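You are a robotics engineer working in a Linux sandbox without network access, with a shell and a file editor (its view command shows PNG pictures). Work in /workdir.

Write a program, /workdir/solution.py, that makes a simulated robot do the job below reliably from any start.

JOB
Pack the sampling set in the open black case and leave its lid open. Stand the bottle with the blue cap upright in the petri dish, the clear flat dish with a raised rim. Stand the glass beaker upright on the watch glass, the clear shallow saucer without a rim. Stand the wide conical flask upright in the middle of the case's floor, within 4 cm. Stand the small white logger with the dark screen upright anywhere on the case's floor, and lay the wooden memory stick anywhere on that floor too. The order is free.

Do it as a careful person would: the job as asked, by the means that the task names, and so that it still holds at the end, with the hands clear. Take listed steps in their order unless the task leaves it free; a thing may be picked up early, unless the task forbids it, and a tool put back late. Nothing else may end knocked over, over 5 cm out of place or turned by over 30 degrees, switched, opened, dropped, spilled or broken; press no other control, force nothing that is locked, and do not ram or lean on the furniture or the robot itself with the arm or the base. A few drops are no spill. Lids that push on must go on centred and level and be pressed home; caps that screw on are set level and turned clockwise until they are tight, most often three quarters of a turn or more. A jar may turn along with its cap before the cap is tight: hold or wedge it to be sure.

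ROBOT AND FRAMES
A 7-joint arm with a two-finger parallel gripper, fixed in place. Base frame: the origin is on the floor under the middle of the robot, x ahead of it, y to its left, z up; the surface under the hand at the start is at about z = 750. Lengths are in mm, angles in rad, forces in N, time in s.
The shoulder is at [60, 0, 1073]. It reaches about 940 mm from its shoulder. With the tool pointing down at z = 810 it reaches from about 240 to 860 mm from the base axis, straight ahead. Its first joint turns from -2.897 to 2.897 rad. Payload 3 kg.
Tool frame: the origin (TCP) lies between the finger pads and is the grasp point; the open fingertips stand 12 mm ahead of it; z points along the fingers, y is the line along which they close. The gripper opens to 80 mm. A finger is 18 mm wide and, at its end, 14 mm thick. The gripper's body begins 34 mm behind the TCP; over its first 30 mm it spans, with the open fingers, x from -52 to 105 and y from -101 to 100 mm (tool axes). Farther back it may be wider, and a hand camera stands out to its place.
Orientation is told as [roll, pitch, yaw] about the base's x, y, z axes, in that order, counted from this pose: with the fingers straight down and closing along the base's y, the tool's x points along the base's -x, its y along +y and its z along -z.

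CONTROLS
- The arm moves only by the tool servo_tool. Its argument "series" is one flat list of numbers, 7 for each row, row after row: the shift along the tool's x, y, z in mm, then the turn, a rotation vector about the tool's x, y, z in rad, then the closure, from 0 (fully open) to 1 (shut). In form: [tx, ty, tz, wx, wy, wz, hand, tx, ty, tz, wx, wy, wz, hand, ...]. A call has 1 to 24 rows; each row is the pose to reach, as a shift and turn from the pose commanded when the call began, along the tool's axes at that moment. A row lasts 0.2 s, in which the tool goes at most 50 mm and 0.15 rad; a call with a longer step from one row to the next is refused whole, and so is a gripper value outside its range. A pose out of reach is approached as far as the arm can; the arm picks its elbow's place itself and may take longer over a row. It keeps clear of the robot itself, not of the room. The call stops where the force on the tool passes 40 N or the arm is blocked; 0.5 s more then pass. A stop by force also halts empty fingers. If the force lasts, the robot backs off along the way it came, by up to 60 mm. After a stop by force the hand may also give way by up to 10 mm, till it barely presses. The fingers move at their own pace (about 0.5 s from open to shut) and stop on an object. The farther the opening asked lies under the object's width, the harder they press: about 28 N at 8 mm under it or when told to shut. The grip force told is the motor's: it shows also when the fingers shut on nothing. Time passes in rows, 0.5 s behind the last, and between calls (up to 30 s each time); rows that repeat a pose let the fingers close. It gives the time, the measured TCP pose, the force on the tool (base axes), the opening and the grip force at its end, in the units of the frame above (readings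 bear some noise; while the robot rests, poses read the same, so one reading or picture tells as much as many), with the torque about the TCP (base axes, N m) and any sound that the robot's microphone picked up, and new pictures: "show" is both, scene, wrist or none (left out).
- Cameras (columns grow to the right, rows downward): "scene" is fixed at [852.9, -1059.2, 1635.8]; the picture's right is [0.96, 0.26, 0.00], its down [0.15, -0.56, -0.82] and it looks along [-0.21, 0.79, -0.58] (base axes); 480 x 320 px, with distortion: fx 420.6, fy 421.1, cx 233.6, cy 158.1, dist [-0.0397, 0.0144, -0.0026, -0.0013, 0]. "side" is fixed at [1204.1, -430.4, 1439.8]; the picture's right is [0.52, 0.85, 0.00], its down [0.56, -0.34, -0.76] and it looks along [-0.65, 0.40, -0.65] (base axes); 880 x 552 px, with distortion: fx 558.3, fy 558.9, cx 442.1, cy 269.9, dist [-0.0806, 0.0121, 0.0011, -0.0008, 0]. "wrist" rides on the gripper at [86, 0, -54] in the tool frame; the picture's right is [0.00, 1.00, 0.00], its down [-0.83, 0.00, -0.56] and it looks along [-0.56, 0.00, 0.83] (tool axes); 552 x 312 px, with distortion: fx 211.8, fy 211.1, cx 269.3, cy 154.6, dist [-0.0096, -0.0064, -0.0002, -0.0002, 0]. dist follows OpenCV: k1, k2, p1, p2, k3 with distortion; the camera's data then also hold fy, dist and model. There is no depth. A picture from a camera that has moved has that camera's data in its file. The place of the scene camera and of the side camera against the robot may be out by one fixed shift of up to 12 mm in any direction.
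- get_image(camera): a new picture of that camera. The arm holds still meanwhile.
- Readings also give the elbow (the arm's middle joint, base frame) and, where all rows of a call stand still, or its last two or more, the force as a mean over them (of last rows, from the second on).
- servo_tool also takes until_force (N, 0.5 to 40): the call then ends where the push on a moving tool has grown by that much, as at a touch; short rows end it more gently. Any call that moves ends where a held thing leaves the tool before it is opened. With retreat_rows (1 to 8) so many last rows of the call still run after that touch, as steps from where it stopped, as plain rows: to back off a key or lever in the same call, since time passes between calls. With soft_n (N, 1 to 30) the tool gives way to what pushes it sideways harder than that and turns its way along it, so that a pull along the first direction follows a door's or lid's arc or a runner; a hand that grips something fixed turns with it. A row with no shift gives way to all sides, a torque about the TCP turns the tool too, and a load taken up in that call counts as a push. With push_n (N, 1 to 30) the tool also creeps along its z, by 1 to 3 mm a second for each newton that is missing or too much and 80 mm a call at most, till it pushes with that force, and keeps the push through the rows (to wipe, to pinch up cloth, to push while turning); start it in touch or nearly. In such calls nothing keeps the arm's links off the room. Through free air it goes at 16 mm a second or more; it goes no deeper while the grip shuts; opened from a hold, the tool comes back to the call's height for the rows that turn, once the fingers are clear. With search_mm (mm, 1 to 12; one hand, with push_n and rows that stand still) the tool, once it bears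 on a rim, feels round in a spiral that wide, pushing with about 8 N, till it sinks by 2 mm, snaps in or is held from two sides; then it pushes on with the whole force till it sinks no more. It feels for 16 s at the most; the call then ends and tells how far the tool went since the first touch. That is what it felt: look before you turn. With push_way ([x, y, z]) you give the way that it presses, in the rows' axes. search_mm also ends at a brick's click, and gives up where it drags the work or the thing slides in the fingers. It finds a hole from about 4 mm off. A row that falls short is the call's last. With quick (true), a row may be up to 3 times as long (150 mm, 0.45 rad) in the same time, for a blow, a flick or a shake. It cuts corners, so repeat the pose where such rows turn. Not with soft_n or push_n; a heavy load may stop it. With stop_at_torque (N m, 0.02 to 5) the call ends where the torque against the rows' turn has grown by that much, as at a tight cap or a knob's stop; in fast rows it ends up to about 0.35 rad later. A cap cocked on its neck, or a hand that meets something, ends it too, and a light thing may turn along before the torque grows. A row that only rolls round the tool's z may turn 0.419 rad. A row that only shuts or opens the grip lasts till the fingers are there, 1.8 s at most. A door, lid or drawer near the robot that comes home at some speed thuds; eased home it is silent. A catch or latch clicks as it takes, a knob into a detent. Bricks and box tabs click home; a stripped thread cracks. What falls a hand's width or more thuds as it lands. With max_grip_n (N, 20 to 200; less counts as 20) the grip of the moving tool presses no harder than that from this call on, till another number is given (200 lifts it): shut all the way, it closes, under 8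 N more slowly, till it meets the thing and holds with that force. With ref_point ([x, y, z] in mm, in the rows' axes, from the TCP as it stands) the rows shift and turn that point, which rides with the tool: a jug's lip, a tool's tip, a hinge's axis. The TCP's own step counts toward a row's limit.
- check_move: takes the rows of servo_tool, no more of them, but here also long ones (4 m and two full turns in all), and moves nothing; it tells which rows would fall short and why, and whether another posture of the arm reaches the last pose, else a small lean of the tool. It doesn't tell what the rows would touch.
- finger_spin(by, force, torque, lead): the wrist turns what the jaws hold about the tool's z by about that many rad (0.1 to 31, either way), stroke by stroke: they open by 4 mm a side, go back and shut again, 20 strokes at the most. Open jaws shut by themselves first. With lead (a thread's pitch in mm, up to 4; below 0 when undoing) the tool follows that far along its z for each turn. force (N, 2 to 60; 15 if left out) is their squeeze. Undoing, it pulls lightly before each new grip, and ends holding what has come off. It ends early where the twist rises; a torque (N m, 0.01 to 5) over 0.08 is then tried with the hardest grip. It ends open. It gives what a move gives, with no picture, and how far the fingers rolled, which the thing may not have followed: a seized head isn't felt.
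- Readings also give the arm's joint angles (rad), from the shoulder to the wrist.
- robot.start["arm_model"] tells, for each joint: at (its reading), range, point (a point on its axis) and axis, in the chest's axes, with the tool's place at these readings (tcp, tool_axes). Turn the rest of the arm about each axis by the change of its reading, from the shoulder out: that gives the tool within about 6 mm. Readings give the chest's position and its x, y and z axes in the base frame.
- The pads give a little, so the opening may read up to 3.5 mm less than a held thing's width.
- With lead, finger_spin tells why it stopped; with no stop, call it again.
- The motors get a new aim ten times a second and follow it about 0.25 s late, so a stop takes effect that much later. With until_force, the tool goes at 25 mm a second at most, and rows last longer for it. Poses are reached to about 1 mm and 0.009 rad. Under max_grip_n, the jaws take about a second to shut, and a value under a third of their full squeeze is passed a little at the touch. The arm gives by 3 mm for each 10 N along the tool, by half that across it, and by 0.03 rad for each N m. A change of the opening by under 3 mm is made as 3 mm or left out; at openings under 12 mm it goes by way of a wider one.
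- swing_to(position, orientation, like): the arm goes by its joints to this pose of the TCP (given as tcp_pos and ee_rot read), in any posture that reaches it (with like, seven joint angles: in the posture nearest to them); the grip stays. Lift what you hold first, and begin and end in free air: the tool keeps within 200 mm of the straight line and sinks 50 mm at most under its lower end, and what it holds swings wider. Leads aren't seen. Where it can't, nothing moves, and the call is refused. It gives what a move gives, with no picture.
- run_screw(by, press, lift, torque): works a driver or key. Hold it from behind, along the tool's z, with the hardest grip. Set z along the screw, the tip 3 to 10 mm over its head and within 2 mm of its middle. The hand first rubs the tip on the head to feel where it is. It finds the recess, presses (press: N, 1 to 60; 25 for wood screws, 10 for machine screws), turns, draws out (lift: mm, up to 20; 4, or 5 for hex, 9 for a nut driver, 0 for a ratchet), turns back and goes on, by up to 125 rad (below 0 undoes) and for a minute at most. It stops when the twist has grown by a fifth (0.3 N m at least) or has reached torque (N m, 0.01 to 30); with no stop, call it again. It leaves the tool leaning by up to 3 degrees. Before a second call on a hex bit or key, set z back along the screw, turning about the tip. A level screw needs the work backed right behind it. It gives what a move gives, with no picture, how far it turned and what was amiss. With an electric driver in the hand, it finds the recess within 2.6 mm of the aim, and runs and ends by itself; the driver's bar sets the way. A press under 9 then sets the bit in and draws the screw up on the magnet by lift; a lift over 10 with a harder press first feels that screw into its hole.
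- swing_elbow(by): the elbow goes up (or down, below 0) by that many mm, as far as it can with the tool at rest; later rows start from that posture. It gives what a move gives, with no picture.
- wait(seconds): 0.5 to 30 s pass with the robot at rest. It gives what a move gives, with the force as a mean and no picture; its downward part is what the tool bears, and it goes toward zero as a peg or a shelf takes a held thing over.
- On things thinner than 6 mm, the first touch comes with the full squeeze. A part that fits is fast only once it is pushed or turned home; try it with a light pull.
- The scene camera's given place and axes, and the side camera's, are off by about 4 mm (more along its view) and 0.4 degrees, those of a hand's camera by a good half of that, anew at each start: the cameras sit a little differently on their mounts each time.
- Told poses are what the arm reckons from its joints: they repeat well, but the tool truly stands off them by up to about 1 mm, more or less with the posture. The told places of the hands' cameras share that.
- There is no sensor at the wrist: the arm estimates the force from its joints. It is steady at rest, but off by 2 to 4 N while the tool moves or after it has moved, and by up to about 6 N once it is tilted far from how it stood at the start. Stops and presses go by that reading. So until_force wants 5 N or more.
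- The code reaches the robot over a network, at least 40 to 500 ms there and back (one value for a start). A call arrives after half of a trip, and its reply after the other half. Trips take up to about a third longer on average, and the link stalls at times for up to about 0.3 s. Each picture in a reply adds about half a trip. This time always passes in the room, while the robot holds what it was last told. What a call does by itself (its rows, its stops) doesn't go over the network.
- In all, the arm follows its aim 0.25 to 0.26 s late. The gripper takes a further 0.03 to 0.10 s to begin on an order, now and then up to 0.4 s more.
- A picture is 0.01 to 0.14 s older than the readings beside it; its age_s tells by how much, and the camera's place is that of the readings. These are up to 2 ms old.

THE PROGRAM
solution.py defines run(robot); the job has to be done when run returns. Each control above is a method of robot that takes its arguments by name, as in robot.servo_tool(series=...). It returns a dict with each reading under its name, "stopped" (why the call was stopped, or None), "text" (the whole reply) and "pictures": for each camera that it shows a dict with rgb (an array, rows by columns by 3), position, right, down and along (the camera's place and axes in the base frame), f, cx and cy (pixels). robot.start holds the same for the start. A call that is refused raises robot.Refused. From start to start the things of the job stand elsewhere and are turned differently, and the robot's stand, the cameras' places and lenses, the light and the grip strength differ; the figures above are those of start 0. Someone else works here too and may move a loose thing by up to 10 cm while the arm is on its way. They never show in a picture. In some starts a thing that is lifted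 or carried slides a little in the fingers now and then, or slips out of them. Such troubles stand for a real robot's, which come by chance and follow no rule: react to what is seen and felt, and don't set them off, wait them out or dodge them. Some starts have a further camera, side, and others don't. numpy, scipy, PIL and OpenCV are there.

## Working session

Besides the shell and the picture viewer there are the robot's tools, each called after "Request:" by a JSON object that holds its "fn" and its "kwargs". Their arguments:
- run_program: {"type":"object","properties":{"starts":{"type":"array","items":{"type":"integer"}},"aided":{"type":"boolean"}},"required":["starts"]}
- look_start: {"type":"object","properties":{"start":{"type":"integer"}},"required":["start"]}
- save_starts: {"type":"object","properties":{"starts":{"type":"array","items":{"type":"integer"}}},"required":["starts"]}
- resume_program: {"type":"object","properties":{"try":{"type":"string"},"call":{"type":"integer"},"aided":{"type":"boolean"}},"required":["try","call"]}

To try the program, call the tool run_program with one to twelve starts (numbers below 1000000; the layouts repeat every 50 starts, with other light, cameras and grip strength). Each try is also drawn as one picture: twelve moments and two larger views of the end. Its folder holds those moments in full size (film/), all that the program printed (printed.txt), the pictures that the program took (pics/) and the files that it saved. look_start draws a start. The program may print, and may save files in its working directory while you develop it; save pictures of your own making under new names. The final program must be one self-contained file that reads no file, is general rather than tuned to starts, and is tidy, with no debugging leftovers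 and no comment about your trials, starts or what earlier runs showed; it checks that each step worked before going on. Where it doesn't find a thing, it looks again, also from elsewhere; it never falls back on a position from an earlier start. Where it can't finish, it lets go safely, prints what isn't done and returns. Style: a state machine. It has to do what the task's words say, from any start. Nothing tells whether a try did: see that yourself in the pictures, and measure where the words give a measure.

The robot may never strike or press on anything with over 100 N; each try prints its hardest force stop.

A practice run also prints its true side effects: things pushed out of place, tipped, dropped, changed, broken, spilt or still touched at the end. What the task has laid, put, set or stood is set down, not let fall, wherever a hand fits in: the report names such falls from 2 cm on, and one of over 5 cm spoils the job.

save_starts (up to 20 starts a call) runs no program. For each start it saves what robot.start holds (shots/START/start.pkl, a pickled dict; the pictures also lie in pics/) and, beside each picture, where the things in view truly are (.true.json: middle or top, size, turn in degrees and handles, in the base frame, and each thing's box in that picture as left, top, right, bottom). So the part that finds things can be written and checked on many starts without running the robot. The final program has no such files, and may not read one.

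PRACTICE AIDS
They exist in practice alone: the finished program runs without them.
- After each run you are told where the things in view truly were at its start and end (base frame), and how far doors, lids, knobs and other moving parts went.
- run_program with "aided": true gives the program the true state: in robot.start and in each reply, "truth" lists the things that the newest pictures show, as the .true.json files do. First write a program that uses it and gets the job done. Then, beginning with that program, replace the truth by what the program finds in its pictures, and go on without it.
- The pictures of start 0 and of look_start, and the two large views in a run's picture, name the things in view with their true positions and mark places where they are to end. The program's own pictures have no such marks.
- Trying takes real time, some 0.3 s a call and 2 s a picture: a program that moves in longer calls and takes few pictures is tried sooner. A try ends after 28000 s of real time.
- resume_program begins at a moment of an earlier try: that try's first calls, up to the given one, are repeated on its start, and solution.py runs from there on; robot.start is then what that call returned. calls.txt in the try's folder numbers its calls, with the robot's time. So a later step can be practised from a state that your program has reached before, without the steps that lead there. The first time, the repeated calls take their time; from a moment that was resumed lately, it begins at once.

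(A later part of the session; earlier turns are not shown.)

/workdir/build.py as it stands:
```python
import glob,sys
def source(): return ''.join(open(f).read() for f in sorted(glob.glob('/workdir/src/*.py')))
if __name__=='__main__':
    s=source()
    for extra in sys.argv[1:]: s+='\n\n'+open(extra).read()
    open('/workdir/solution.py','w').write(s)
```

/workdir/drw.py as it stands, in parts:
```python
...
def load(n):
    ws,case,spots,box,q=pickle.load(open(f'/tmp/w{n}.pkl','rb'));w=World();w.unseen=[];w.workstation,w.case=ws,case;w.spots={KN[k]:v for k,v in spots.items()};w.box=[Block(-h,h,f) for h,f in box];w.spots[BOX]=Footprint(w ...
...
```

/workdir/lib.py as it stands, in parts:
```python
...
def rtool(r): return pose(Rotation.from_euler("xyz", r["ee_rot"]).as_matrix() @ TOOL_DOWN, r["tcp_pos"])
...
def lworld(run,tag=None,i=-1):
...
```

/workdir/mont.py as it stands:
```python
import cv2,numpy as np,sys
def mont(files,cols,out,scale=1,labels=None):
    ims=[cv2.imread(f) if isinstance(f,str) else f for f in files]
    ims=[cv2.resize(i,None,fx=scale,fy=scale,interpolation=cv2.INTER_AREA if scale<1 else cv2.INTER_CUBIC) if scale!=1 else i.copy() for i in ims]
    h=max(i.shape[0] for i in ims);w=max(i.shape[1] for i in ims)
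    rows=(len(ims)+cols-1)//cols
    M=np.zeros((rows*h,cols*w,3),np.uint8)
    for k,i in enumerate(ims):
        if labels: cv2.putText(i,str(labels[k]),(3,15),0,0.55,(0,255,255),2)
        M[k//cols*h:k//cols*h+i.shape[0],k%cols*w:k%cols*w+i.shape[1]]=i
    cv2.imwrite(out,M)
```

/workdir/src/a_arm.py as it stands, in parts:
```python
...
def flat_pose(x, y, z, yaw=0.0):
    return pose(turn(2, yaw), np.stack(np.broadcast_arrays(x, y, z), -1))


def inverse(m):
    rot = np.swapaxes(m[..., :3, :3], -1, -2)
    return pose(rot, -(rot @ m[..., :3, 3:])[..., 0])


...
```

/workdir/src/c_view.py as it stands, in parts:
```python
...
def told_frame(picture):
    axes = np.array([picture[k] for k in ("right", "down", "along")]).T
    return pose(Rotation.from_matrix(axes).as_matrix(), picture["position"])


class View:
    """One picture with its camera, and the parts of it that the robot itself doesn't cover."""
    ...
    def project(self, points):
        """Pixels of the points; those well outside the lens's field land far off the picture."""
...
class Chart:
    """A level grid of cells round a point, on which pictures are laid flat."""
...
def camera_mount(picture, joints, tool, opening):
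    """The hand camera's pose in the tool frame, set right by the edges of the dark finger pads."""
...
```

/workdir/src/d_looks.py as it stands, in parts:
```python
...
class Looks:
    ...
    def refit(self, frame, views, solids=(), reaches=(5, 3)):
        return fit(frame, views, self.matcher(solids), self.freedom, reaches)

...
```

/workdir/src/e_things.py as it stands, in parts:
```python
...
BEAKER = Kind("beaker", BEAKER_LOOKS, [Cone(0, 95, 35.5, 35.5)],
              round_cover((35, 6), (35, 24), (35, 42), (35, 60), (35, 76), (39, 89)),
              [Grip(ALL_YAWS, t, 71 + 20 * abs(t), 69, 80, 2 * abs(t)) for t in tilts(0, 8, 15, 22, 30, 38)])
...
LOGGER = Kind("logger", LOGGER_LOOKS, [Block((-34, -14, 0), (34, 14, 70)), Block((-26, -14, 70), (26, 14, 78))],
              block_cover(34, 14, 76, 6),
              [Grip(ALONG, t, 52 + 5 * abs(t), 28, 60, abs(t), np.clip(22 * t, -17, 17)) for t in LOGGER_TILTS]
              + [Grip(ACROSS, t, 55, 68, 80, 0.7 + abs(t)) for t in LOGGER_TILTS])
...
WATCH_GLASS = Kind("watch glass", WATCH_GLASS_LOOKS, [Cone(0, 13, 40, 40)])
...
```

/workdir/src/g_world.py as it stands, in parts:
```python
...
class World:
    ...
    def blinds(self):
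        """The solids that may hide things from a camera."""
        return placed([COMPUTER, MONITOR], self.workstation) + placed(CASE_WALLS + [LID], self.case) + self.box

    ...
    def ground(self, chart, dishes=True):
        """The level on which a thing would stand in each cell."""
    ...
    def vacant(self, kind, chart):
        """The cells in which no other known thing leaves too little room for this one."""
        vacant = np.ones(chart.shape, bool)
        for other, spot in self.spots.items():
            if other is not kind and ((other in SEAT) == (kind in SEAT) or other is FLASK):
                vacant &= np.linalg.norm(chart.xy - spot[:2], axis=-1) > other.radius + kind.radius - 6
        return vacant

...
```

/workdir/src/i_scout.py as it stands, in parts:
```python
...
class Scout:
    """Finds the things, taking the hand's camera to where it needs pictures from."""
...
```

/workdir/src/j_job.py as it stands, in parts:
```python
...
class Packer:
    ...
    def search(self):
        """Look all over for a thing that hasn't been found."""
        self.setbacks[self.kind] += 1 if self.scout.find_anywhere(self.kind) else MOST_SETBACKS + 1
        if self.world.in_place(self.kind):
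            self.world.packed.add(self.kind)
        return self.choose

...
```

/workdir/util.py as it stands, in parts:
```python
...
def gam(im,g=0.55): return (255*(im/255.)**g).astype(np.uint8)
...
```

```bash
cd /workdir && sed -n 95,114p runs/034_start420/calls.txt | tr '\n' ';'; echo; ls runs/034_start420/pics/*wrist.png | wc -l; grep -c get_image runs/034_start420/calls.txt; python - <<'E'
import glob,json
from mont import mont
from util import gam
import cv2
F=sorted(glob.glob('runs/034_start420/pics/*wrist.png'))
G=[l.split()[0] for l in open('runs/034_start420/calls.txt') if 'get_image' in l]
print([(f.split('/')[-1][:3],g) for f,g in zip(F[1:],G)])
i=G.index('113')+1
mont([gam(cv2.imread(f),.7) for f in F[i-2:i+10]],3,'v/a.png',1,[f.split('/')[-1][:3] for f in F[i-2:i+10]])
E
cat src/c_view.py
```

```text
95 185.8 s get_image;96 188.1 s servo_tool;97 189.3 s servo_tool;98 190.8 s servo_tool;99 192.4 s servo_tool;100 192.7 s get_image;101 197.7 s servo_tool;102 201.4 s swing_to;103 204.1 s swing_to;104 207.3 s swing_to;105 209.0 s swing_to;106 209.3 s get_image;107 212.9 s servo_tool;108 216.4 s servo_tool;109 217.7 s servo_tool;110 219.8 s servo_tool;111 220.1 s get_image;112 223.6 s swing_to;113 223.9 s get_image;114 225.7 s swing_to;
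94
93
[('002', '2'), ('005', '4'), ('007', '6'), ('010', '8'), ('014', '11'), ('018', '14'), ('021', '16'), ('023', '18'), ('027', '21'), ('030', '23'), ('048', '36'), ('051', '38'), ('055', '41'), ('057', '43'), ('061', '46'), ('065', '49'), ('071', '54'), ('076', '58'), ('082', '63'), ('088', '68'), ('091', '70'), ('096', '75'), ('102', '80'), ('108', '85'), ('113', '89'), ('118', '93'), ('120', '95'), ('126', '100'), ('133', '106'), ('139', '111'), ('141', '113'), ('144', '116'), ('147', '118'), ('149', '120'), ('152', '123'), ('156', '126'), ('158', '128'), ('160', '130'), ('163', '132'), ('165', '134'), ('167', '136'), ('169', '138'), ('173', '141'), ('175', '143'), ('177', '145'), ('179', '147'), ('182', '150'), ('185', '152'), ('187', '154'), ('190', '157'), ('192', '159'), ('196', '162'), ('199', '165'), ('202', '168'), ('204', '170'), ('207', '172'), ('209', '174'), ('213', '178'), ('216', '181'), ('222', '186'), ('229', '192'), ('234', '197'), ('239', '201'), ('242', '204'), ('247', '209'), ('253', '214'), ('258', '219'), ('261', '222'), ('263', '224'), ('265', '226'), ('268', '228'), ('270', '230'), ('272', '232'), ('274', '234'), ('276', '236'), ('278', '238'), ('280', '240'), ('282', '242'), ('286', '245'), ('288', '247'), ('290', '249'), ('292', '251'), ('295', '254'), ('297', '256'), ('299', '258'), ('303', '261'), ('305', '263'), ('308', '266'), ('311', '269'), ('314', '272'), ('316', '274'), ('319', '276'), ('321', '278')]


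# ---------------------------------------------------------------- pictures

def blur(image, sigma):
    return cv2.GaussianBlur(image, (0, 0), sigma)


def told_frame(picture):
    axes = np.array([picture[k] for k in ("right", "down", "along")]).T
    return pose(Rotation.from_matrix(axes).as_matrix(), picture["position"])


class View:
    """One picture with its camera, and the parts of it that the robot itself doesn't cover."""

    def __init__(self, picture, joints, opening, on_wrist_at=None):
        self.on_wrist = on_wrist_at is not None
        self.frame = on_wrist_at if self.on_wrist else told_frame(picture)
        self.focal = np.array([picture["f"], picture.get("fy", picture["f"])])
        self.centre = np.array([picture["cx"], picture["cy"]])
        self.dist = np.array(picture.get("dist", np.zeros(5)), float)
        self.rgb = np.asarray(picture["rgb"], np.float32)
        self.free = self.unmasked(link_frames(joints), opening)
        grey = self.rgb.mean(2)
        light = (grey > np.percentile(grey, 80)) & (grey < 250) & (self.free > 0)
        self.white = np.median(self.rgb[light], 0) if light.sum() > 50 else np.full(3, 200.0)
        self.white = (self.white * max(1.0, 150 / self.white.mean())).astype(np.float32)
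        self.grey = grey / self.white.mean()
        self.tone, self.shade = np.sqrt(self.grey + 0.02), np.log(self.grey + 0.08)
        red, green, blue = np.moveaxis(blur(self.rgb, 0.6) / self.white, 2, 0)
        self.blue = (blue - np.maximum(red, green)) / (blue + 0.08)
        self.wood = np.minimum(red - blue, 2.5 * np.minimum(green - blue, red - green)) / (red + 0.08)

    @property
    def eye(self):
        return self.frame[:3, 3]

    def unmasked(self, frames, opening):
        hand = hand_balls(opening)[:-3]
        centres, radii = apply(frames[7], hand[:, :3]), hand[:, 3] + 1.5
        if not self.on_wrist:
            arm, arm_radii = arm_balls(frames)
            trunk = np.vstack([segment(SHOULDER - 330 * UP, SHOULDER, 6), segment(SHOULDER, frames[2, :3, 3], 5)])
            centres = np.vstack([centres, arm, trunk])
            radii = np.concatenate([radii, arm_radii, np.full(len(trunk), 95.0)])
        free = np.ones(self.rgb.shape[:2], np.float32)
        depth = (centres - self.eye) @ self.frame[:3, 2]
        for pixel, radius, z in zip(self.project(centres), radii, depth):
            if z > 25 and pixel[0] > -5000:
                cv2.circle(free, tuple(int(v) for v in np.round(pixel)), int(radius * self.focal[0] / z + 1), 0, -1)
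        free[:2], free[-2:], free[:, :2], free[:, -2:] = 0, 0, 0, 0
        return free

    def project(self, points):
        """Pixels of the points; those well outside the lens's field land far off the picture."""
        p = (points - self.eye) @ self.frame[:3, :3]
        depth = np.maximum(p[..., 2], 1e-3)
        x, y = p[..., 0] / depth, p[..., 1] / depth
        r = x * x + y * y
        k1, k2, p1, p2, k3 = self.dist
        gain = 1 + r * (k1 + r * (k2 + r * k3))
        bent = np.stack([x * gain + 2 * p1 * x * y + p2 * (r + 2 * x * x),
                         y * gain + 2 * p2 * x * y + p1 * (r + 2 * y * y)], -1)
        return np.where((r < 3)[..., None], self.centre + self.focal * bent, -1e4)

    def on_level(self, pixels, z):
        """Where the pixels' rays meet the level z."""
        matrix = np.array([[self.focal[0], 0, self.centre[0]], [0, self.focal[1], self.centre[1]], [0, 0, 1]])
        flat = cv2.undistortPoints(np.asarray(pixels, float).reshape(-1, 1, 2), matrix, self.dist)[:, 0]
        rays = np.column_stack([flat, np.ones(len(flat))]) @ self.frame[:3, :3].T
        return self.eye + rays * ((z - self.eye[2]) / np.minimum(rays[:, 2], -1e-3))[:, None]

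    @staticmethod
    def read(image, pixels):
        """The image's values at the pixels (..., 2), zero outside."""
        flat = pixels.reshape(-1, 2).astype(np.float32)
        spare = 512 - len(flat) % 512
        rows = np.vstack([flat, np.zeros((spare, 2), np.float32)]).reshape(-1, 512, 2)
        values = cv2.remap(image, rows, None, cv2.INTER_LINEAR).reshape((-1,) + image.shape[2:])
        return values[:len(flat)].reshape(pixels.shape[:-1] + image.shape[2:])

    def sees(self, points, solids=(), pixels=None):
        """Which points lie in the picture, behind neither the robot nor one of the solids."""
        seen = self.read(self.free, self.project(points) if pixels is None else pixels) > 0.99
        for solid in solids:
            if seen.any():
                seen[seen] = ~solid.hides(self.eye, points[seen])
        return seen

    def darkness(self):
        return np.clip((0.62 - blur(self.grey, 0.8)) / 0.3, 0, 1)


class Chart:
    """A level grid of cells round a point, on which pictures are laid flat."""

    def __init__(self, middle, reach, cell):
        self.cell = cell
        steps = np.arange(-round(reach / cell), round(reach / cell) + 1) * cell
        self.xy = np.stack(np.meshgrid(middle[0] + steps, middle[1] + steps), -1)
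        self.shape = self.xy.shape[:2]

    def points(self, z):
        return np.dstack([self.xy, np.broadcast_to(z, self.shape)])

    def lay(self, view, image, z, solids=()):
        """The image as it falls on the level z, and the cells that the view sees."""
        points = self.points(z)
        pixels = view.project(points)
        return view.read(image, pixels), view.sees(points, solids, pixels).astype(np.float32)

    def shifts(self, layer, offsets):
        """For each offset, the layer's values at that offset from every cell."""
        steps = np.round(np.asarray(offsets)[:, :2] / self.cell).astype(int)
        pad = np.abs(steps).max()
        wide = np.pad(layer, pad)
        return [wide[y:y + self.shape[0], x:x + self.shape[1]] for x, y in steps + pad]

    def peaks(self, score, count=1, apart=0.0):
        """The cells and values of the highest scores, each that far from the better ones."""
        found = []
        for _ in range(count):
            at = np.unravel_index(np.argmax(score), self.shape)
            if score[at] > 0 or not found:
                found.append((at, float(score[at])))
                score = np.where(np.abs(self.xy - self.xy[at]).max(-1) < apart, 0, score) if count > 1 else score
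        return found


def search_pattern(views, pattern, chart, allowed, count=12):
    """The level poses at which a pattern of (points, weight) best matches the pictures' dark parts."""
    layers = {}
    maps = [view.darkness() - 0.5 for view in views]
    for z in {p[2] for points, _ in pattern for p in points}:
        laid = [chart.lay(view, image, BENCH_Z + z) for view, image in zip(views, maps)]
        layers[z] = sum(value * seen for value, seen in laid) / (sum(seen for _, seen in laid) + 0.5)
    found = []
    for yaw in np.radians(np.arange(0, 360, 5)):
        score = 0
        for points, weight in pattern:
            turned = points @ turn(2, yaw).T
            for z in set(points[:, 2]):
                score = score + sum(chart.shifts(layers[z], turned[points[:, 2] == z])) * weight / len(points)
        for at, value in chart.peaks(np.where(allowed(yaw), score, -np.inf)):
            found.append((value, flat_pose(*chart.xy[at], BENCH_Z, yaw)))
    return distinct(found, 20, 0.15, count)


def distinct(scored, apart, turned, count):
    """The best of the (score, frame) pairs, leaving out those close to a better one."""
    kept = []
    for score, frame in sorted(scored, key=lambda pair: -pair[0]):
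        if len(kept) < count and not any(np.linalg.norm(frame[:3, 3] - other[:3, 3]) < apart
                                         and np.abs(frame[:3, :3] - other[:3, :3]).max() < turned
                                         for _, other in kept):
            kept.append((score, frame))
    return kept


# ---------------------------------------------------------------- fitting outlines to pictures

def block_edges(block, eye, spacing=9.0):
    """Points on those edges of a block that face the eye: places, directions, and ways out of the block."""
    local_eye = block.local(eye)
    found = [np.zeros((0, 9))]
    for axis in range(3):
        i, j = (axis + 1) % 3, (axis + 2) % 3
        length = block.half[axis] - 4
        for si, sj in grid([-1, 1], [-1, 1]):
            if si * local_eye[i] > block.half[i] or sj * local_eye[j] > block.half[j]:
                rows = np.zeros((int(2 * length / spacing) + 2, 9))
                rows[:, axis], rows[:, 3 + axis] = np.linspace(-length, length, len(rows)), 1
                rows[:, [i, j]], rows[:, [6 + i, 6 + j]] = (si * block.half[i], sj * block.half[j]), (si, sj)
                found.append(rows)
    rows = np.vstack(found)
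    rot = block.frame[:3, :3]
    return apply(block.frame, rows[:, :3]), rows[:, 3:6] @ rot.T, rows[:, 6:] @ rot.T


def ring_edges(frame, radius, z, count=48):
    out = ring(1, 0, count) @ frame[:3, :3].T
    return apply(frame, ring(radius, z, count)), np.cross(frame[:3, 2], out), out


def outline(corners, eye, count=60):
    """Points along the outline of a convex body, as the eye sees it: places, directions and ways out."""
    rays = corners - eye
    flat = rays @ np.linalg.svd(rays.mean(0)[None])[2].T
    if np.ptp(np.sign(flat[:, 0])) or np.abs(flat[:, 0]).min() < 10:
        return np.zeros((3, 0, 3))
    flat = flat[:, 1:] / flat[:, :1]
    order = cv2.convexHull(flat.astype(np.float32), returnPoints=False)[:, 0]
    order = np.append(order, order[0])
    run = np.append(0, np.cumsum(np.linalg.norm(np.diff(flat[order], axis=0), axis=1)))
    side, share = np.divmod(np.interp((np.arange(count) + 0.5) / count * run[-1], run, np.arange(len(run))), 1)
    first, second = corners[order[side.astype(int)]], corners[order[side.astype(int) + 1]]
    points, along = first + share[:, None] * (second - first), unit(second - first)
    out = unit(np.cross(along, points - eye))
    return points, along, out * np.sign(((points - corners.mean(0)) * out).sum(1))[:, None]


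class Match:
    """For points on a model's edges, the pixels across each edge at which the picture shows it."""

    def __init__(self, view, edges, image, response, reach, solids=()):
        points, along, out = edges
        seen = view.sees(points + 0.5 * out, solids)
        points, along, out = points[seen], along[seen], out[seen]
        pixels = view.project(points)
        tangent = view.project(points + along) - pixels
        tangent /= np.linalg.norm(tangent, axis=1, keepdims=True) + 1e-9
        normal = tangent[:, ::-1] * (1, -1)
        normal *= np.where(((view.project(points + out) - pixels) * normal).sum(1) < 0, -1, 1)[:, None]
        steps = np.arange(-2 * reach - 6, 2 * reach + 7) / 2
        across = pixels[:, None] + steps[:, None] * normal[:, None]
        profile = np.mean([view.read(image, across + k * tangent[:, None]) for k in (-1.5, 0, 1.5)], 0)
        strength = response(profile) * (view.read(view.free, across) > 0.99)
        strength = (strength * (1 - 0.4 * (steps / reach) ** 2))[:, 5:-5]
        rows, best = np.arange(len(points)), np.argmax(strength[:, 1:-1], 1) + 1
        left, top, right = (strength[rows, best + k] for k in (-1, 0, 1))
        shift = steps[5:-5][best] + 0.25 * np.clip((left - right) / np.minimum(left - 2 * top + right, -1e-6), -1, 1)
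        self.view, self.points, self.normal = view, points, normal
        self.target = pixels + shift[:, None] * normal
        self.weight = np.clip(top, 0, 1) * (top >= np.maximum(left, right))

    def misses(self, change=np.eye(4)):
        """Pixels by which the points, once moved by the change, lie off what was seen."""
        return ((self.view.project(apply(change, self.points)) - self.target) * self.normal).sum(1)


def slid(profile, k):
    return np.roll(profile, -k, 1)


def step_up(scale):
    """Response to an edge where the image rises on the way out of the model."""
    return lambda p: (slid(p, 2) + slid(p, 3) - slid(p, -2) - slid(p, -3)) / (2 * scale)


def step_down(scale):
    return step_up(-scale)


def any_step(scale):
    return lambda p: np.abs(step_up(scale)(p))


def ridge(inner, middle, outer):
    """By how much the middle is darker or lighter than both its sides."""
    return np.maximum(np.minimum(inner, outer) - middle, middle - np.maximum(inner, outer))


def line(scale):
    """Response to a thin line."""
    return lambda p: ridge(slid(p, -5), (slid(p, -1) + p + slid(p, 1)) / 3, slid(p, 5)) / scale


def robust_step(misses, weight, spreads, soft):
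    """The parameter step that makes misses(step) small, with outliers played down."""
    spreads = np.asarray(spreads, float)
    base = misses(np.zeros(len(spreads)))
    jac = np.column_stack([(misses(1e-3 * row) - base) / 1e-3 for row in np.diag(spreads)])
    step = np.zeros(len(spreads))
    for k in range(6):
        w = weight / (1 + ((base + jac @ step) / (soft * (3 if k < 2 else 1))) ** 2)
        step = -np.linalg.solve(jac.T @ (jac * w[:, None]) + np.eye(len(step)), jac.T @ (w * base))
    return step * spreads


def nudge(frame, step):
    """The change that shifts a frame by step[:3] and turns it by step[3:], along and about its own axes."""
    return frame @ pose(from_rotvec(step[3:]), step[:3]) @ np.linalg.inv(frame)


LEVEL = (20, 20, 0, 0, 0, 0.2)
SLIDE = (20, 20, 0, 0, 0, 0)
SHIFT = (20, 20, 20, 0, 0, 0)
TUMBLE = (20, 20, 20, 0.15, 0.15, 0.15)
QUIVER = (1, 1, 1, 0.01, 0.01, 0.01)


def fit(frame, views, matcher, freedom, reaches):
    """Fit a model's frame to the views; also the share of its seen edge points that then agree."""
    free = np.flatnonzero(freedom)
    for reach in reaches:
        matches = [m for view in views for m in matcher(view, frame, reach)]
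        weight = np.concatenate([m.weight for m in matches] + [[]])
        if weight.sum() < 3:
            return frame, 0.0

        def change(step):
            return nudge(frame, np.bincount(free, step, 6))

        def misses(step):
            return np.concatenate([m.misses(change(step)) for m in matches])

        step = robust_step(misses, weight, np.array(freedom)[free], max(0.6, reach / 5))
        agreed = (weight * (np.abs(misses(step)) < 1.2)).sum() / (len(weight) + 10)
        frame = change(step) @ frame
    return frame, float(agreed)


PAD_CORNER = (10.0, 8.73, -5.4)


def camera_mount(picture, joints, tool, opening):
    """The hand camera's pose in the tool frame, set right by the edges of the dark finger pads."""
    view = View(picture, joints, opening, told_frame(picture))
    view.free[:] = 1
    x, y, z = PAD_CORNER
    run = np.linspace(2.5, 14, 7)
    rows = np.array([row for side in (1, -1) for d in run for row in (
        (x, side * (opening / 2 + y), z + d, 0, 0, 1, 0, side, 0),
        (x - d, side * (opening / 2 + y), z, 1, 0, 0, 0, side, 0))])
    edges = apply(tool, rows[:, :3]), rows[:, 3:6] @ tool[:3, :3].T, rows[:, 6:] @ tool[:3, :3].T
    told, fits = view.frame, []
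    for offset in grid([-7, 0, 7], [-7, 0, 7], [-18, -9, 0, 9, 18]):
        view.frame = told @ pose(at=offset)
        for reach in (14, 8, 4, 3):
            match = Match(view, edges, view.grey, step_up(0.2), reach)
            step = robust_step(lambda s: match.misses(inverse(nudge(view.frame, s))),
                               match.weight, (2, 2, 4, 0.004, 0.004, 0.004), max(0.5, reach / 6))
            view.frame = nudge(view.frame, step) @ view.frame
        fits.append(((match.weight / (1 + match.misses() ** 2)).mean() - np.linalg.norm(offset) / 300, view.frame))
    return inverse(tool) @ max(fits, key=lambda f: f[0])[1]
```

View /workdir/v/a.png

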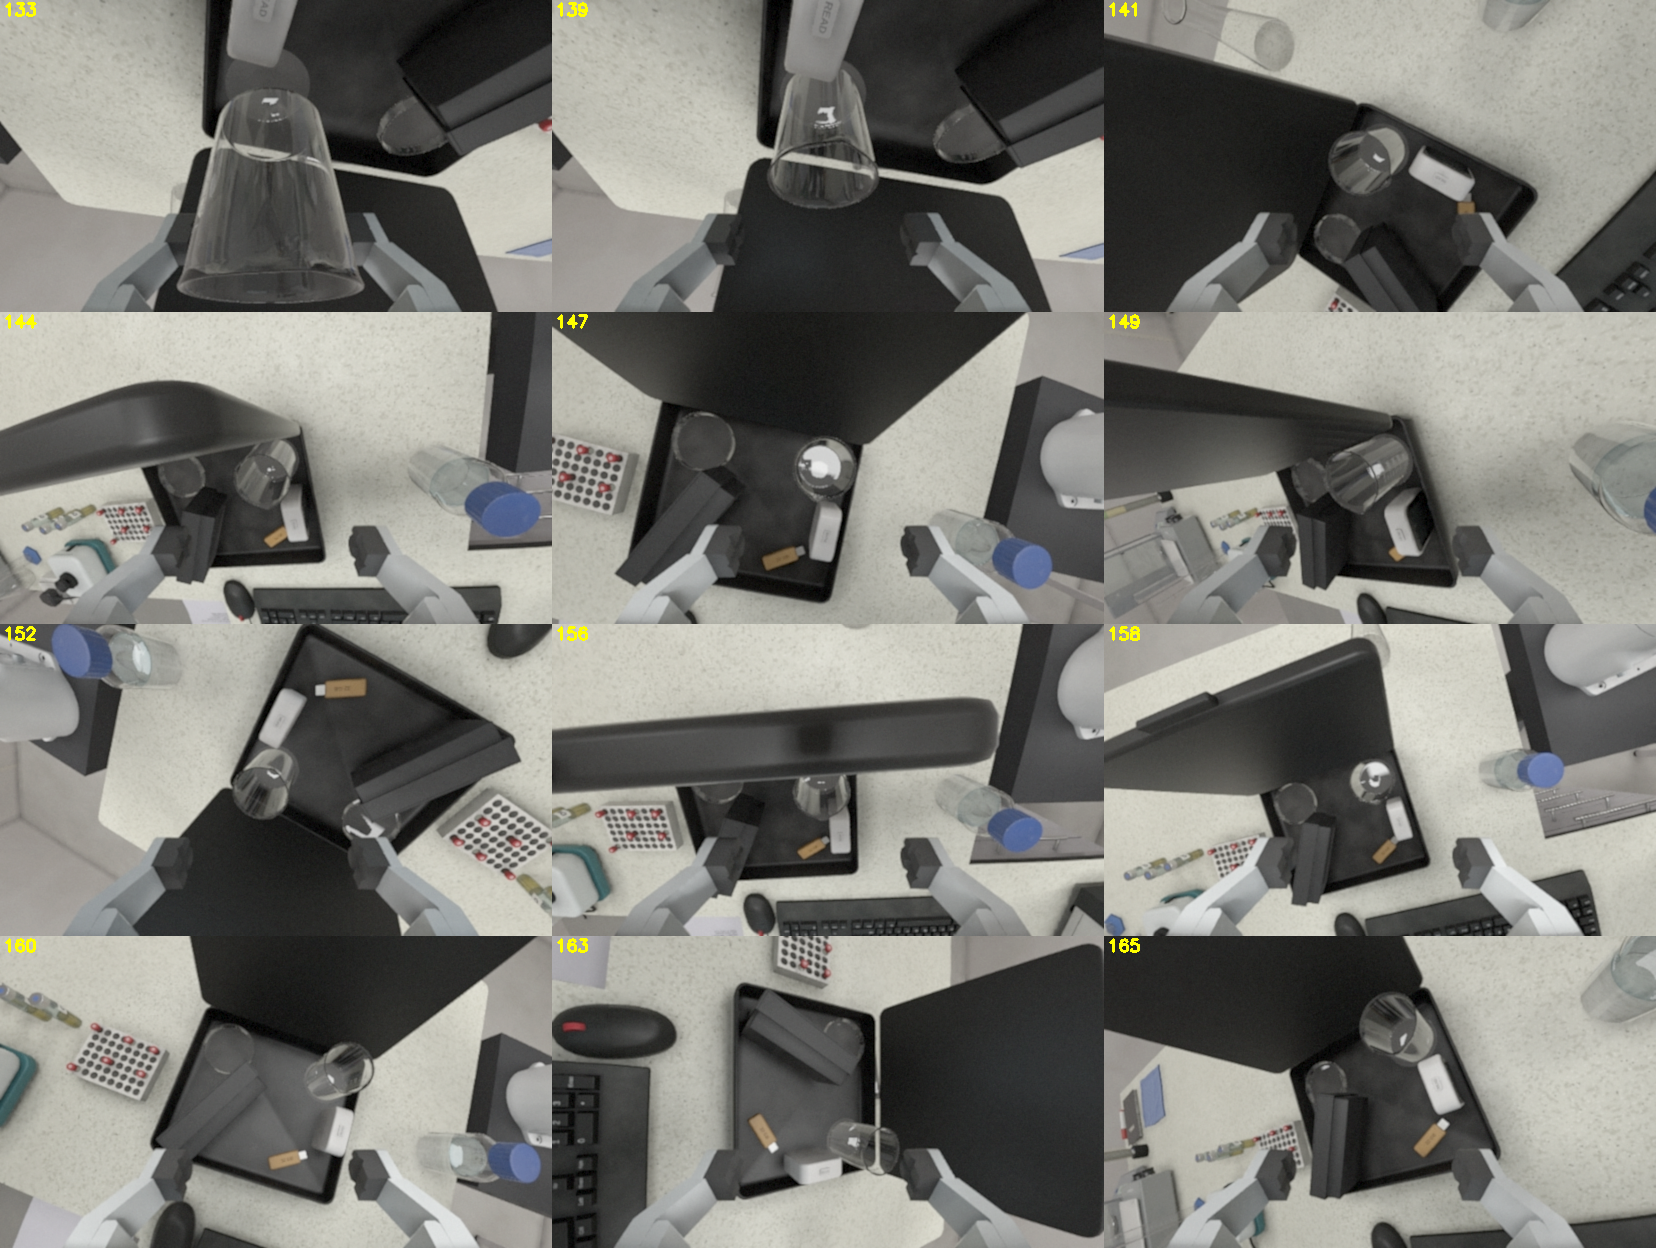

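```bash
cd /workdir && cat src/g_world.py | sed -n 1,150p; sed -n 1,60p src/e_things.py
```

```text
# ---------------------------------------------------------------- what is known of the room, and how to pack it

APPROACH, LIFT, MOST_NUDGE = 65.0, 25.0, 8.0
SPARE_AREAS = [Block((-35, -810, -1), (295, -270, 1)), Block((35, 35, COMPUTER_TOP - 1), (300, 170, COMPUTER_TOP + 1))]


class World:
    """The frames of the furniture and of toppled things, the spots (x, y, z, yaw) of the others, and their states."""

    def __init__(self):
        self.workstation = self.case = None
        self.spots, self.toppled = {}, {}
        self.packed, self.returning, self.fallen = set(), set(), set()
        self.failed_grips, self.box, self.clutter, self.bumps = [], [], [], []
        self.unseen = [Block((-2000, -2000, BENCH_Z), (2000, 2000, SAFE_LEVEL))]

    def furniture(self):
        return ([BENCH] + placed(WORKSTATION, self.workstation)
                + placed(CASE_WALLS + [CASE_FLOOR, LID, LID_CATCH], self.case))

    def solids(self, without=()):
        found = self.furniture()
        for kind, frame in {**{kind: spot_frame(spot) for kind, spot in self.spots.items()}, **self.toppled}.items():
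            if kind not in without:
                found += self.box if kind is BOX else placed(kind.solids, frame)
        return found + self.unseen

    def blinds(self):
        """The solids that may hide things from a camera."""
        return placed([COMPUTER, MONITOR], self.workstation) + placed(CASE_WALLS + [LID], self.case) + self.box

    def note_bump(self, tool):
        """Suspect something unseen under each part of the hand that may have met it."""
        parts = apply(tool, [(0, 0, 0), (0, 85, -35), (0, -85, -35), (90, 0, -40)])
        self.bumps += [Cone(BENCH_Z, z, 25, 25, pose(at=(x, y, 0))) for x, y, z in parts]

    def ground(self, chart, dishes=True):
        """The level on which a thing would stand in each cell."""
        level = np.full(chart.shape, BENCH_Z)
        tops = [(KEYBOARD.placed(self.workstation), 24), (COMPUTER.placed(self.workstation), COMPUTER_TOP),
                (CASE_BODY.placed(self.case), FLOOR_Z)]
        tops += [(part, 106) for part in placed(MONITOR_FOOT, self.workstation)]
        tops += [(dish.solids[0].placed(spot_frame(self.spots[dish])), FLOOR_Z + SEAT[dish])
                 for dish in SEAT if dishes and dish in self.spots]
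        for solid, top in tops:
            level[solid.distance(chart.points(solid.frame[2, 3])) < 3] = BENCH_Z + top
        return level

    def below(self, point):
        """The spot on the ground under the point."""
        chart = Chart(point, 0, 1)
        return np.append(chart.points(self.ground(chart)), 0)

    def stances(self, kind, grips):
        """The stances that take the thing, as it stands or lies, by grips in its own frame."""
        if kind in self.toppled:
            return stance_of(self.toppled[kind] @ stance_pose(grips))
        return stance_at(self.spots[kind], grips)

    def vacant(self, kind, chart):
        """The cells in which no other known thing leaves too little room for this one."""
        vacant = np.ones(chart.shape, bool)
        for other, spot in self.spots.items():
            if other is not kind and ((other in SEAT) == (kind in SEAT) or other is FLASK):
                vacant &= np.linalg.norm(chart.xy - spot[:2], axis=-1) > other.radius + kind.radius - 6
        return vacant

    def spare(self, points):
        """Which of the points lie on a clear part of the bench or of the computer."""
        return np.any([area.distance(points) <= 0 for area in placed(SPARE_AREAS, self.workstation)], 0)

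    def in_case(self, points):
        return apply(inverse(self.case), points)

    def unpacked(self):
        return [kind for kind in PACKING_ORDER if kind not in self.packed]

    def has_berth(self, kind):
        return kind not in DISH_FOR or DISH_FOR[kind] in self.spots

    def in_place(self, kind):
        """Whether the thing is known to stand where the job wants it, and not just to have fallen there."""
        if kind not in self.spots or kind in self.fallen or not self.has_berth(kind):
            return False
        spot = self.spots[kind]
        if kind in DISH_FOR:
            return np.linalg.norm(spot[:2] - self.spots[DISH_FOR[kind]][:2]) < 10
        x, y, z = self.in_case(spot[None, :3])[0]
        return abs(z - FLOOR_Z) < 2 and (np.hypot(x, y) < 38 if kind is FLASK else abs(x) < 130 and abs(y) < 110)

    def berths(self, kind):
        """Places on which the thing may be stood, and the cost of each."""
        if kind in self.returning & self.fallen:
            chart = Chart(apply(self.workstation, [(130, -400, 0)])[0], 540, 60)
            points = chart.points(self.ground(chart)).reshape(-1, 3)
            points = points[self.spare(points) | (points[:, 2] == FLOOR_LEVEL)]
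            gap = clearance(points[:, None], 0, above(self.solids(without=[kind]), FLOOR_LEVEL), 130.0)
            inward = apply(inverse(self.workstation), points)[:, 0].clip(None, 90)
            awkward = np.abs(np.hypot(points[:, 0], points[:, 1]) - 600)
            return points, awkward / 400 + (130 - gap) / 80 + (90 - inward) / 80
        if kind in self.returning:
            return self.spots[kind][None, :3], np.zeros(1)
        if kind in DISH_FOR:
            local = np.vstack([ring(off, SEAT[DISH_FOR[kind]], 2 * off + 1) for off in (0, 2, 3, 4, 6)])
            return self.spots[DISH_FOR[kind]][:3] + local, (local[:, :2] ** 2).sum(1) / 6
        if kind is FLASK:
            local = np.vstack([ring(off, FLOOR_Z, off // 2 + 1) for off in (0, 8, 16, 23, 29, 34)])
            return apply(self.case, local), (local[:, :2] ** 2).sum(1) / 800
        local = grid(np.arange(-112, 113, 16), np.arange(-96, 97, 16), [FLOOR_Z])
        return apply(self.case, local), np.zeros(len(local))

    def kept_free(self, kind):
        """The room that the things still to come will need."""
        solids = []
        for other in (BOTTLE, BEAKER, FLASK):
            if other is not kind and other not in self.packed and self.has_berth(other):
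                points, cost = self.berths(other)
                if other is FLASK:
                    around = above(self.solids(without=[FLASK, kind]), FLOOR_LEVEL)
                    gap = clearance(points[:, None] + FLASK.cover[:, :3], FLASK.cover[:, 3], around)
                    cost = cost + crowding(gap, -50)
                solids.append(Cone(0, other.height, 44, 40, pose(at=points[np.argmin(cost)])))
        return solids


def wariness(suspects, stances, opening):
    """The cost of bringing the hand near solids that may or may not be there."""
    return 0.06 * np.maximum(20 - Space(suspects, opening).hand_gap(stances), 0)


def pick_ways(world, kind, grip):
    """Paths from the air into the grip and up again with the thing, and their costs."""
    stances = world.stances(kind, grip.stances)
    paths = np.concatenate([backed_off(stances[:, None], np.linspace(APPROACH, 0, 5)[:, None]),
                            straight(stances, shifted(stances, LIFT * UP), count=2)], 1)
    space = Space(world.solids(without=[kind]), grip.opening)
    beside = Space(above(space.solids, world.spots[kind][2]), grip.opening)
    cost = crowding(beside.hand_gap(paths).min(1), 1) + np.where(space.hand_gap(stances) < 0, np.inf, 0)
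    cost += grip.cost + sum((other is grip) + (other.width == grip.width) for other in world.failed_grips)
    cost += wariness(world.bumps, stances, grip.opening)
    cost += 3 * (Space([PAPER_TAG.placed(world.workstation)], grip.opening).hand_gap(stances) < 1)
    if kind is BEAKER:
        cost += np.where(np.abs(np.sin(grip.stances[:, 3])) > 0.75, np.inf, 0)
    if kind in world.toppled:
        cost += np.where(np.abs(world.toppled[kind] @ stance_pose(grip.stances))[:, 2, 1] > 0.3, np.inf, 0)
    return paths, cost




# ---------------------------------------------------------------- the things and how they are held

def stance_pose(stance):
    """Tool poses for stances: rows of x, y, z, yaw and tilt."""
    return pose(tool_axes(stance[..., 3], stance[..., 4]), stance[..., :3])


def stance_of(tool):
    yaw = np.arctan2(-tool[..., 0, 1], tool[..., 1, 1])
    along = (turn(2, -yaw) @ tool[..., :3, 2:3])[..., 0]
    return np.concatenate([tool[..., :3, 3], np.stack([yaw, np.arctan2(-along[..., 0], -along[..., 2])], -1)], -1)


def stance_at(spot, grip):
    """The stances that take things at spots (x, y, z, yaw) by grips, which are stances in their frames."""
    spot, grip = np.asarray(spot, float), np.asarray(grip, float)
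    at = spot[..., :3] + (turn(2, spot[..., 3]) @ grip[..., :3, None])[..., 0]
    return np.concatenate([at, np.stack(np.broadcast_arrays(spot[..., 3] + grip[..., 3], grip[..., 4]), -1)], -1)


def spot_frame(spot):
    return flat_pose(*np.moveaxis(np.asarray(spot, float), -1, 0))


def spot_of(frame):
    return np.array([*frame[:3, 3], yaw_of(frame)])


def shifted(stance, shift):
    shift = np.asarray(shift, float)
    return stance + np.concatenate([shift, np.zeros(shift.shape[:-1] + (stance.shape[-1] - 3,))], -1)


def backed_off(stance, distance):
    return shifted(stance, -distance * stance_pose(stance)[..., :3, 2])


class Grip:
    """One way to hold a thing: the stances that do it, the width held and how much it is disliked."""

    def __init__(self, yaws, tilt, height, width, opening, cost, back=0.0):
        yaws = np.asarray(yaws, float)
        self.stances = np.column_stack([back * np.cos(yaws), back * np.sin(yaws), np.full(len(yaws), height),
                                        yaws, np.full(len(yaws), tilt)])
        self.width, self.opening, self.cost = width, opening, cost


class Kind:
    """A thing's looks, its shape as solids and as balls in the frame of its foot, and its grips."""

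    def __init__(self, name, looks, solids, cover=None, grips=()):
        self.name, self.looks, self.solids, self.cover = name, looks, solids, cover
        self.radius, self.height = solids[0].half[:2].min(), solids[-1].frame[2, 3] + solids[-1].half[2]
        self.grips = [g for g in grips if clearance(
            apply(stance_pose(g.stances[:1]), PALM_BALLS[:, :3]), PALM_BALLS[:, 3], solids)[0] > 3]


def round_cover(*rings):
```

```bash
cd /workdir && cat > raw.py <<'E'
from lib import *
import json,glob
def rawviews(run,aided,opening=80):
    "wrist views of an unaided run; mount from an aided run of the same start"
    r=pickle.load(open(f'/workdir/runs/{aided}/log.pkl','rb'))[0][2]
    tool=rtool(r);M=camera_mount(r['pictures']['wrist'],np.array(r['joint angles']),tool,r['opening']);told=inverse(tool)@told_frame(r['pictures']['wrist'])
    out={}
    for f in sorted(glob.glob(f'/workdir/runs/{run}/pics/*wrist.png')):
        p=json.load(open(f[:-3]+'json'));p['rgb']=cv2.imread(f)[...,::-1];T=told_frame(p)@inverse(told)
        global link_frames
        import lib
        keep=lib.link_frames;lib.link_frames=lambda j:np.array([T]*8)
        out[int(f.split('/')[-1][:3])]=View(p,None,opening,T@M);lib.link_frames=keep
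    return out
E
cat > t50.py <<'E'
from raw import *
V=rawviews('034_start420','035_start420')
w,d=lworld('035_start420','check beaker')
print(w.spots.get(BEAKER),w.spots[WATCH_GLASS],w.spots[LOGGER])
w.spots[LOGGER]=np.array([490,223,754,np.radians(-87)])
f=flat_pose(516,142,763)
for n in (139,141,144,147,149,152,156,158,160,163,165):
    g,a=BEAKER.looks.refit(f,[V[n]],w.blinds());print(n,round(a,2),(g-f)[:3,3])
class A: pass
S=Scout(A(),w)
near=np.array([516,142,763,0.])
ch=Chart(near,170,2);al=w.vacant(BEAKER,ch);print(al[80:91,80:91].astype(int));print(w.ground(ch)[85,85])
for ns in ((141,144),(141,144,147),(144,147,149),(147,149,152),(149,152,156),(152,156,158)):
    fr,a=BEAKER.looks.search([V[n] for n in ns],ch,w.ground(ch),al,w.blinds());print(ns,round(a,2),fr[:3,3],BEAKER.looks.refit(f,[V[n] for n in ns],w.blinds())[1])
E
python t50.py
```

```text
[515.26 141.43 763.    -4.66] [515.18 141.17 754.     0.  ] [597.77 294.27 754.    -0.22]
139 0.36 [0.01 0.23 0.  ]
141 0.28 [-0.34 -1.11  0.  ]
144 0.32 [ 2.91 -3.02  0.  ]
147 0.37 [-2.46 -1.76  0.  ]
149 0.31 [ 0.86 -2.28  0.  ]
152 0.36 [-3.3  -1.34  0.  ]
156 0.28 [-3.81  1.2   0.  ]
158 0.3 [-0.01 -0.62  0.  ]
160 0.44 [ 0.3  -1.85  0.  ]
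163 0.48 [ 0.61 -1.59  0.  ]
165 0.31 [-0.04 -2.39  0.  ]
[[1 1 1 1 1 1 1 1 1 1 1]
 [1 1 1 1 1 1 1 1 1 1 1]
 [1 1 1 1 1 1 1 1 1 1 1]
 [1 1 1 1 1 1 1 1 1 1 1]
 [1 1 1 1 1 1 1 1 1 1 1]
 [1 1 1 1 1 1 1 1 1 1 1]
 [1 1 1 1 1 1 1 1 1 1 1]
 [1 1 1 1 1 1 1 1 1 1 1]
 [1 1 1 1 1 1 1 1 1 1 1]
 [1 1 1 1 1 1 1 1 1 1 1]
 [1 1 1 1 1 1 1 1 1 1 1]]
763.0
(141, 144) 0.25 [516.91 135.27 763.  ] 0.2333208936323481
(141, 144, 147) 0.34 [516.6  141.62 763.  ] 0.2977912008732661
(144, 147, 149) 0.31 [516.84 140.05 763.  ] 0.30584328958405504
(147, 149, 152) 0.34 [513.44 139.98 763.  ] 0.3360448812254528
(149, 152, 156) 0.29 [513.2  140.15 763.  ] 0.2749531613086081
(152, 156, 158) 0.29 [512.57 141.27 763.  ] 0.3034745354136033
```

```bash
cd /workdir && grep -A3 "^check beaker" runs/035_start420/log.txt; for k in beaker bottle flask logger stick; do echo "== $k check:"; for f in runs/0{29,30,31,32,35}_*/log.txt; do grep -A3 "^check $k" $f | grep "confirm" | head -1 | sed -E 's/.* (True|False) ([0-9.]+) shift ([0-9.]+).*/\2\/\3\1/; s/True//' ; done | sort | tr '\n' ' '; echo; done; echo review; for f in runs/0{29,30,31,32,35}_*/log.txt; do awk '/^review/{r=1} /^[a-z]/&&!/^review/{r=0} r&&/confirm beaker/{printf "%s%s ",$4,($3=="True"?"":"F")}' $f; echo -n "| "; done; python - <<'E'
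from raw import *
from mont import mont
V=rawviews('034_start420','035_start420')
f=flat_pose(516,142,763);ims=[]
for n in (139,141,147,149,152,163):
    v=V[n];c=v.project(np.array([516,142,815.]));k=5;x0,y0=(c-(55,55)).astype(int);im=cv2.resize(bgr(v)[max(y0,0):y0+110,x0:x0+110],None,fx=k,fy=k,interpolation=cv2.INTER_CUBIC);y0=max(y0,0)
    for shape,*_ in BEAKER.looks.parts:
        for p in v.project(shape(f,v.eye)[0]): cv2.circle(im,tuple(((p-(x0,y0)+.5)*k).astype(int).tolist()),2,(0,255,0),-1)
    ims.append(im)
mont(ims,3,'v/a.png')
E
```

```text
check beaker
    112 pic [515.0, 143.0, 811.0] [763.0, 859.0] -88.0 0
  confirm beaker True 0.33 shift 0.4 single e[ 0.6 -1.8] z0 now e[ 0.6 -1.8] z0 spout 1
choose beaker
== beaker check:
0.25/0.4 0.28/0.5 0.33/0.4 0.33/0.6 0.34/0.8 0.34/0.8 0.34/1.0 0.35/0.8 0.35/1.7 0.36/0.6 0.36/1.0 0.36/1.1 0.37/0.3 0.37/0.8 0.37/1.2 0.37/1.3 0.38/0.4 0.38/1.0 0.39/0.1 0.39/0.5 0.39/0.5 0.39/1.0 0.39/1.6 0.39/1.7 0.40/1.5 0.41/1.0 0.41/1.0 0.42/0.4 0.42/0.9 0.43/1.0 0.44/0.7 0.45/0.1 0.45/0.7 0.45/0.9 0.45/1.0 0.45/1.8 0.46/1.1 0.47/0.4 0.47/1.3 0.48/0.8 0.52/1.3 0.52/1.3 0.53/1.0 
== bottle check:
0.35/0.5 0.35/0.8 0.35/1.2 0.36/0.7 0.36/0.8 0.36/1.0 0.36/1.1 0.37/0.8 0.37/0.9 0.37/1.9 0.38/2.1 0.39/0.4 0.39/1.6 0.40/0.3 0.40/0.4 0.40/0.9 0.40/1.5 0.41/1.1 0.41/1.7 0.42/0.6 0.42/1.6 0.42/2.0 0.42/2.5 0.43/0.2 0.43/1.0 0.44/1.2 0.44/1.4 0.44/1.5 0.44/1.6 0.45/0.4 0.45/0.9 0.45/1.3 0.45/1.6 0.47/1.6 0.49/1.1 0.49/1.6 0.51/1.1 0.51/1.8 0.53/1.6 0.54/1.5 0.57/0.8 0.59/0.7 
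== flask check:
0.40/1.6 0.44/0.7 0.45/0.7 0.47/0.5 0.47/0.8 0.47/1.2 0.47/1.5 0.48/1.0 0.49/0.6 0.50/0.5 0.50/1.5 0.51/1.4 0.51/1.5 0.52/0.3 0.52/0.7 0.53/1.6 0.54/0.2 0.54/0.4 0.55/0.8 0.56/0.4 0.56/0.6 0.56/0.7 0.56/0.8 0.56/0.9 0.56/1.8 0.56/1.8 0.57/0.7 0.57/1.0 0.58/0.9 0.58/0.9 0.58/1.2 0.58/1.6 0.59/0.5 0.59/0.8 0.61/0.0 0.61/0.9 0.62/0.7 0.63/0.5 0.63/1.2 0.64/0.9 0.66/1.3 0.69/1.4 0.70/0.9 
== logger check:
0.42/1.8 0.51/0.8 0.58/0.8 0.60/0.3 0.60/1.8 0.61/0.8 0.64/0.2 0.65/0.5 0.67/3.1 0.67/3.2 0.70/0.3 0.71/1.0 0.71/5.3 0.72/0.6 0.72/0.8 0.74/0.1 0.74/0.4 0.74/0.9 0.76/0.4 0.76/1.1 0.76/1.4 0.77/0.3 0.77/0.5 0.78/0.5 0.78/0.7 0.78/0.8 0.78/0.9 0.78/1.2 0.80/0.4 0.80/1.3 0.83/0.3 0.83/0.3 0.83/0.3 0.83/0.3 0.83/0.4 0.83/0.4 0.83/0.4 0.83/0.4 0.83/0.5 0.83/0.7 0.83/0.8 0.83/0.9 0.83/1.0 
== stick check:
0.45/1.7 0.49/0.7 0.49/1.0 0.52/1.1 0.52/1.3 0.56/1.1 0.63/0.5 0.63/0.9 0.64/0.2 0.64/2.0 0.65/0.4 0.66/0.5 0.67/0.6 0.67/2.0 0.69/0.6 0.69/1.1 0.69/1.4 0.70/0.7 0.70/0.9 0.71/0.2 0.71/0.5 0.71/1.4 0.73/0.4 0.73/1.5 0.74/0.5 0.74/0.6 0.76/0.3 0.76/0.4 0.76/1.0 0.76/4.2 0.77/0.2 0.77/0.2 0.77/0.3 0.77/0.4 0.77/0.6 0.77/0.8 0.77/1.0 0.78/0.2 0.78/0.2 0.78/0.6 0.78/0.7 0.78/1.5 0.83/0.4 
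review
0.50 | 0.53 | 0.38 | 0.38 | 0.35 | 0.42 | 0.42 | 0.52 | 0.37 | 0.39 | 0.41 | 0.43 | 0.43 | 0.39 | 0.36 | 0.49 | 0.37 | 0.50 | 0.53 | 0.48 | 0.43 | 0.41 | 0.38 | 0.41 | 0.56 | 0.39 | 0.50 | 0.32 | 0.46 | 0.47 | 0.41 | 0.44 | 0.47 | 0.37 | 0.35 | 0.46 | 0.50 | 0.49 | 0.47 | 0.44 | 0.38 | 0.47 | 0.43 | 
```

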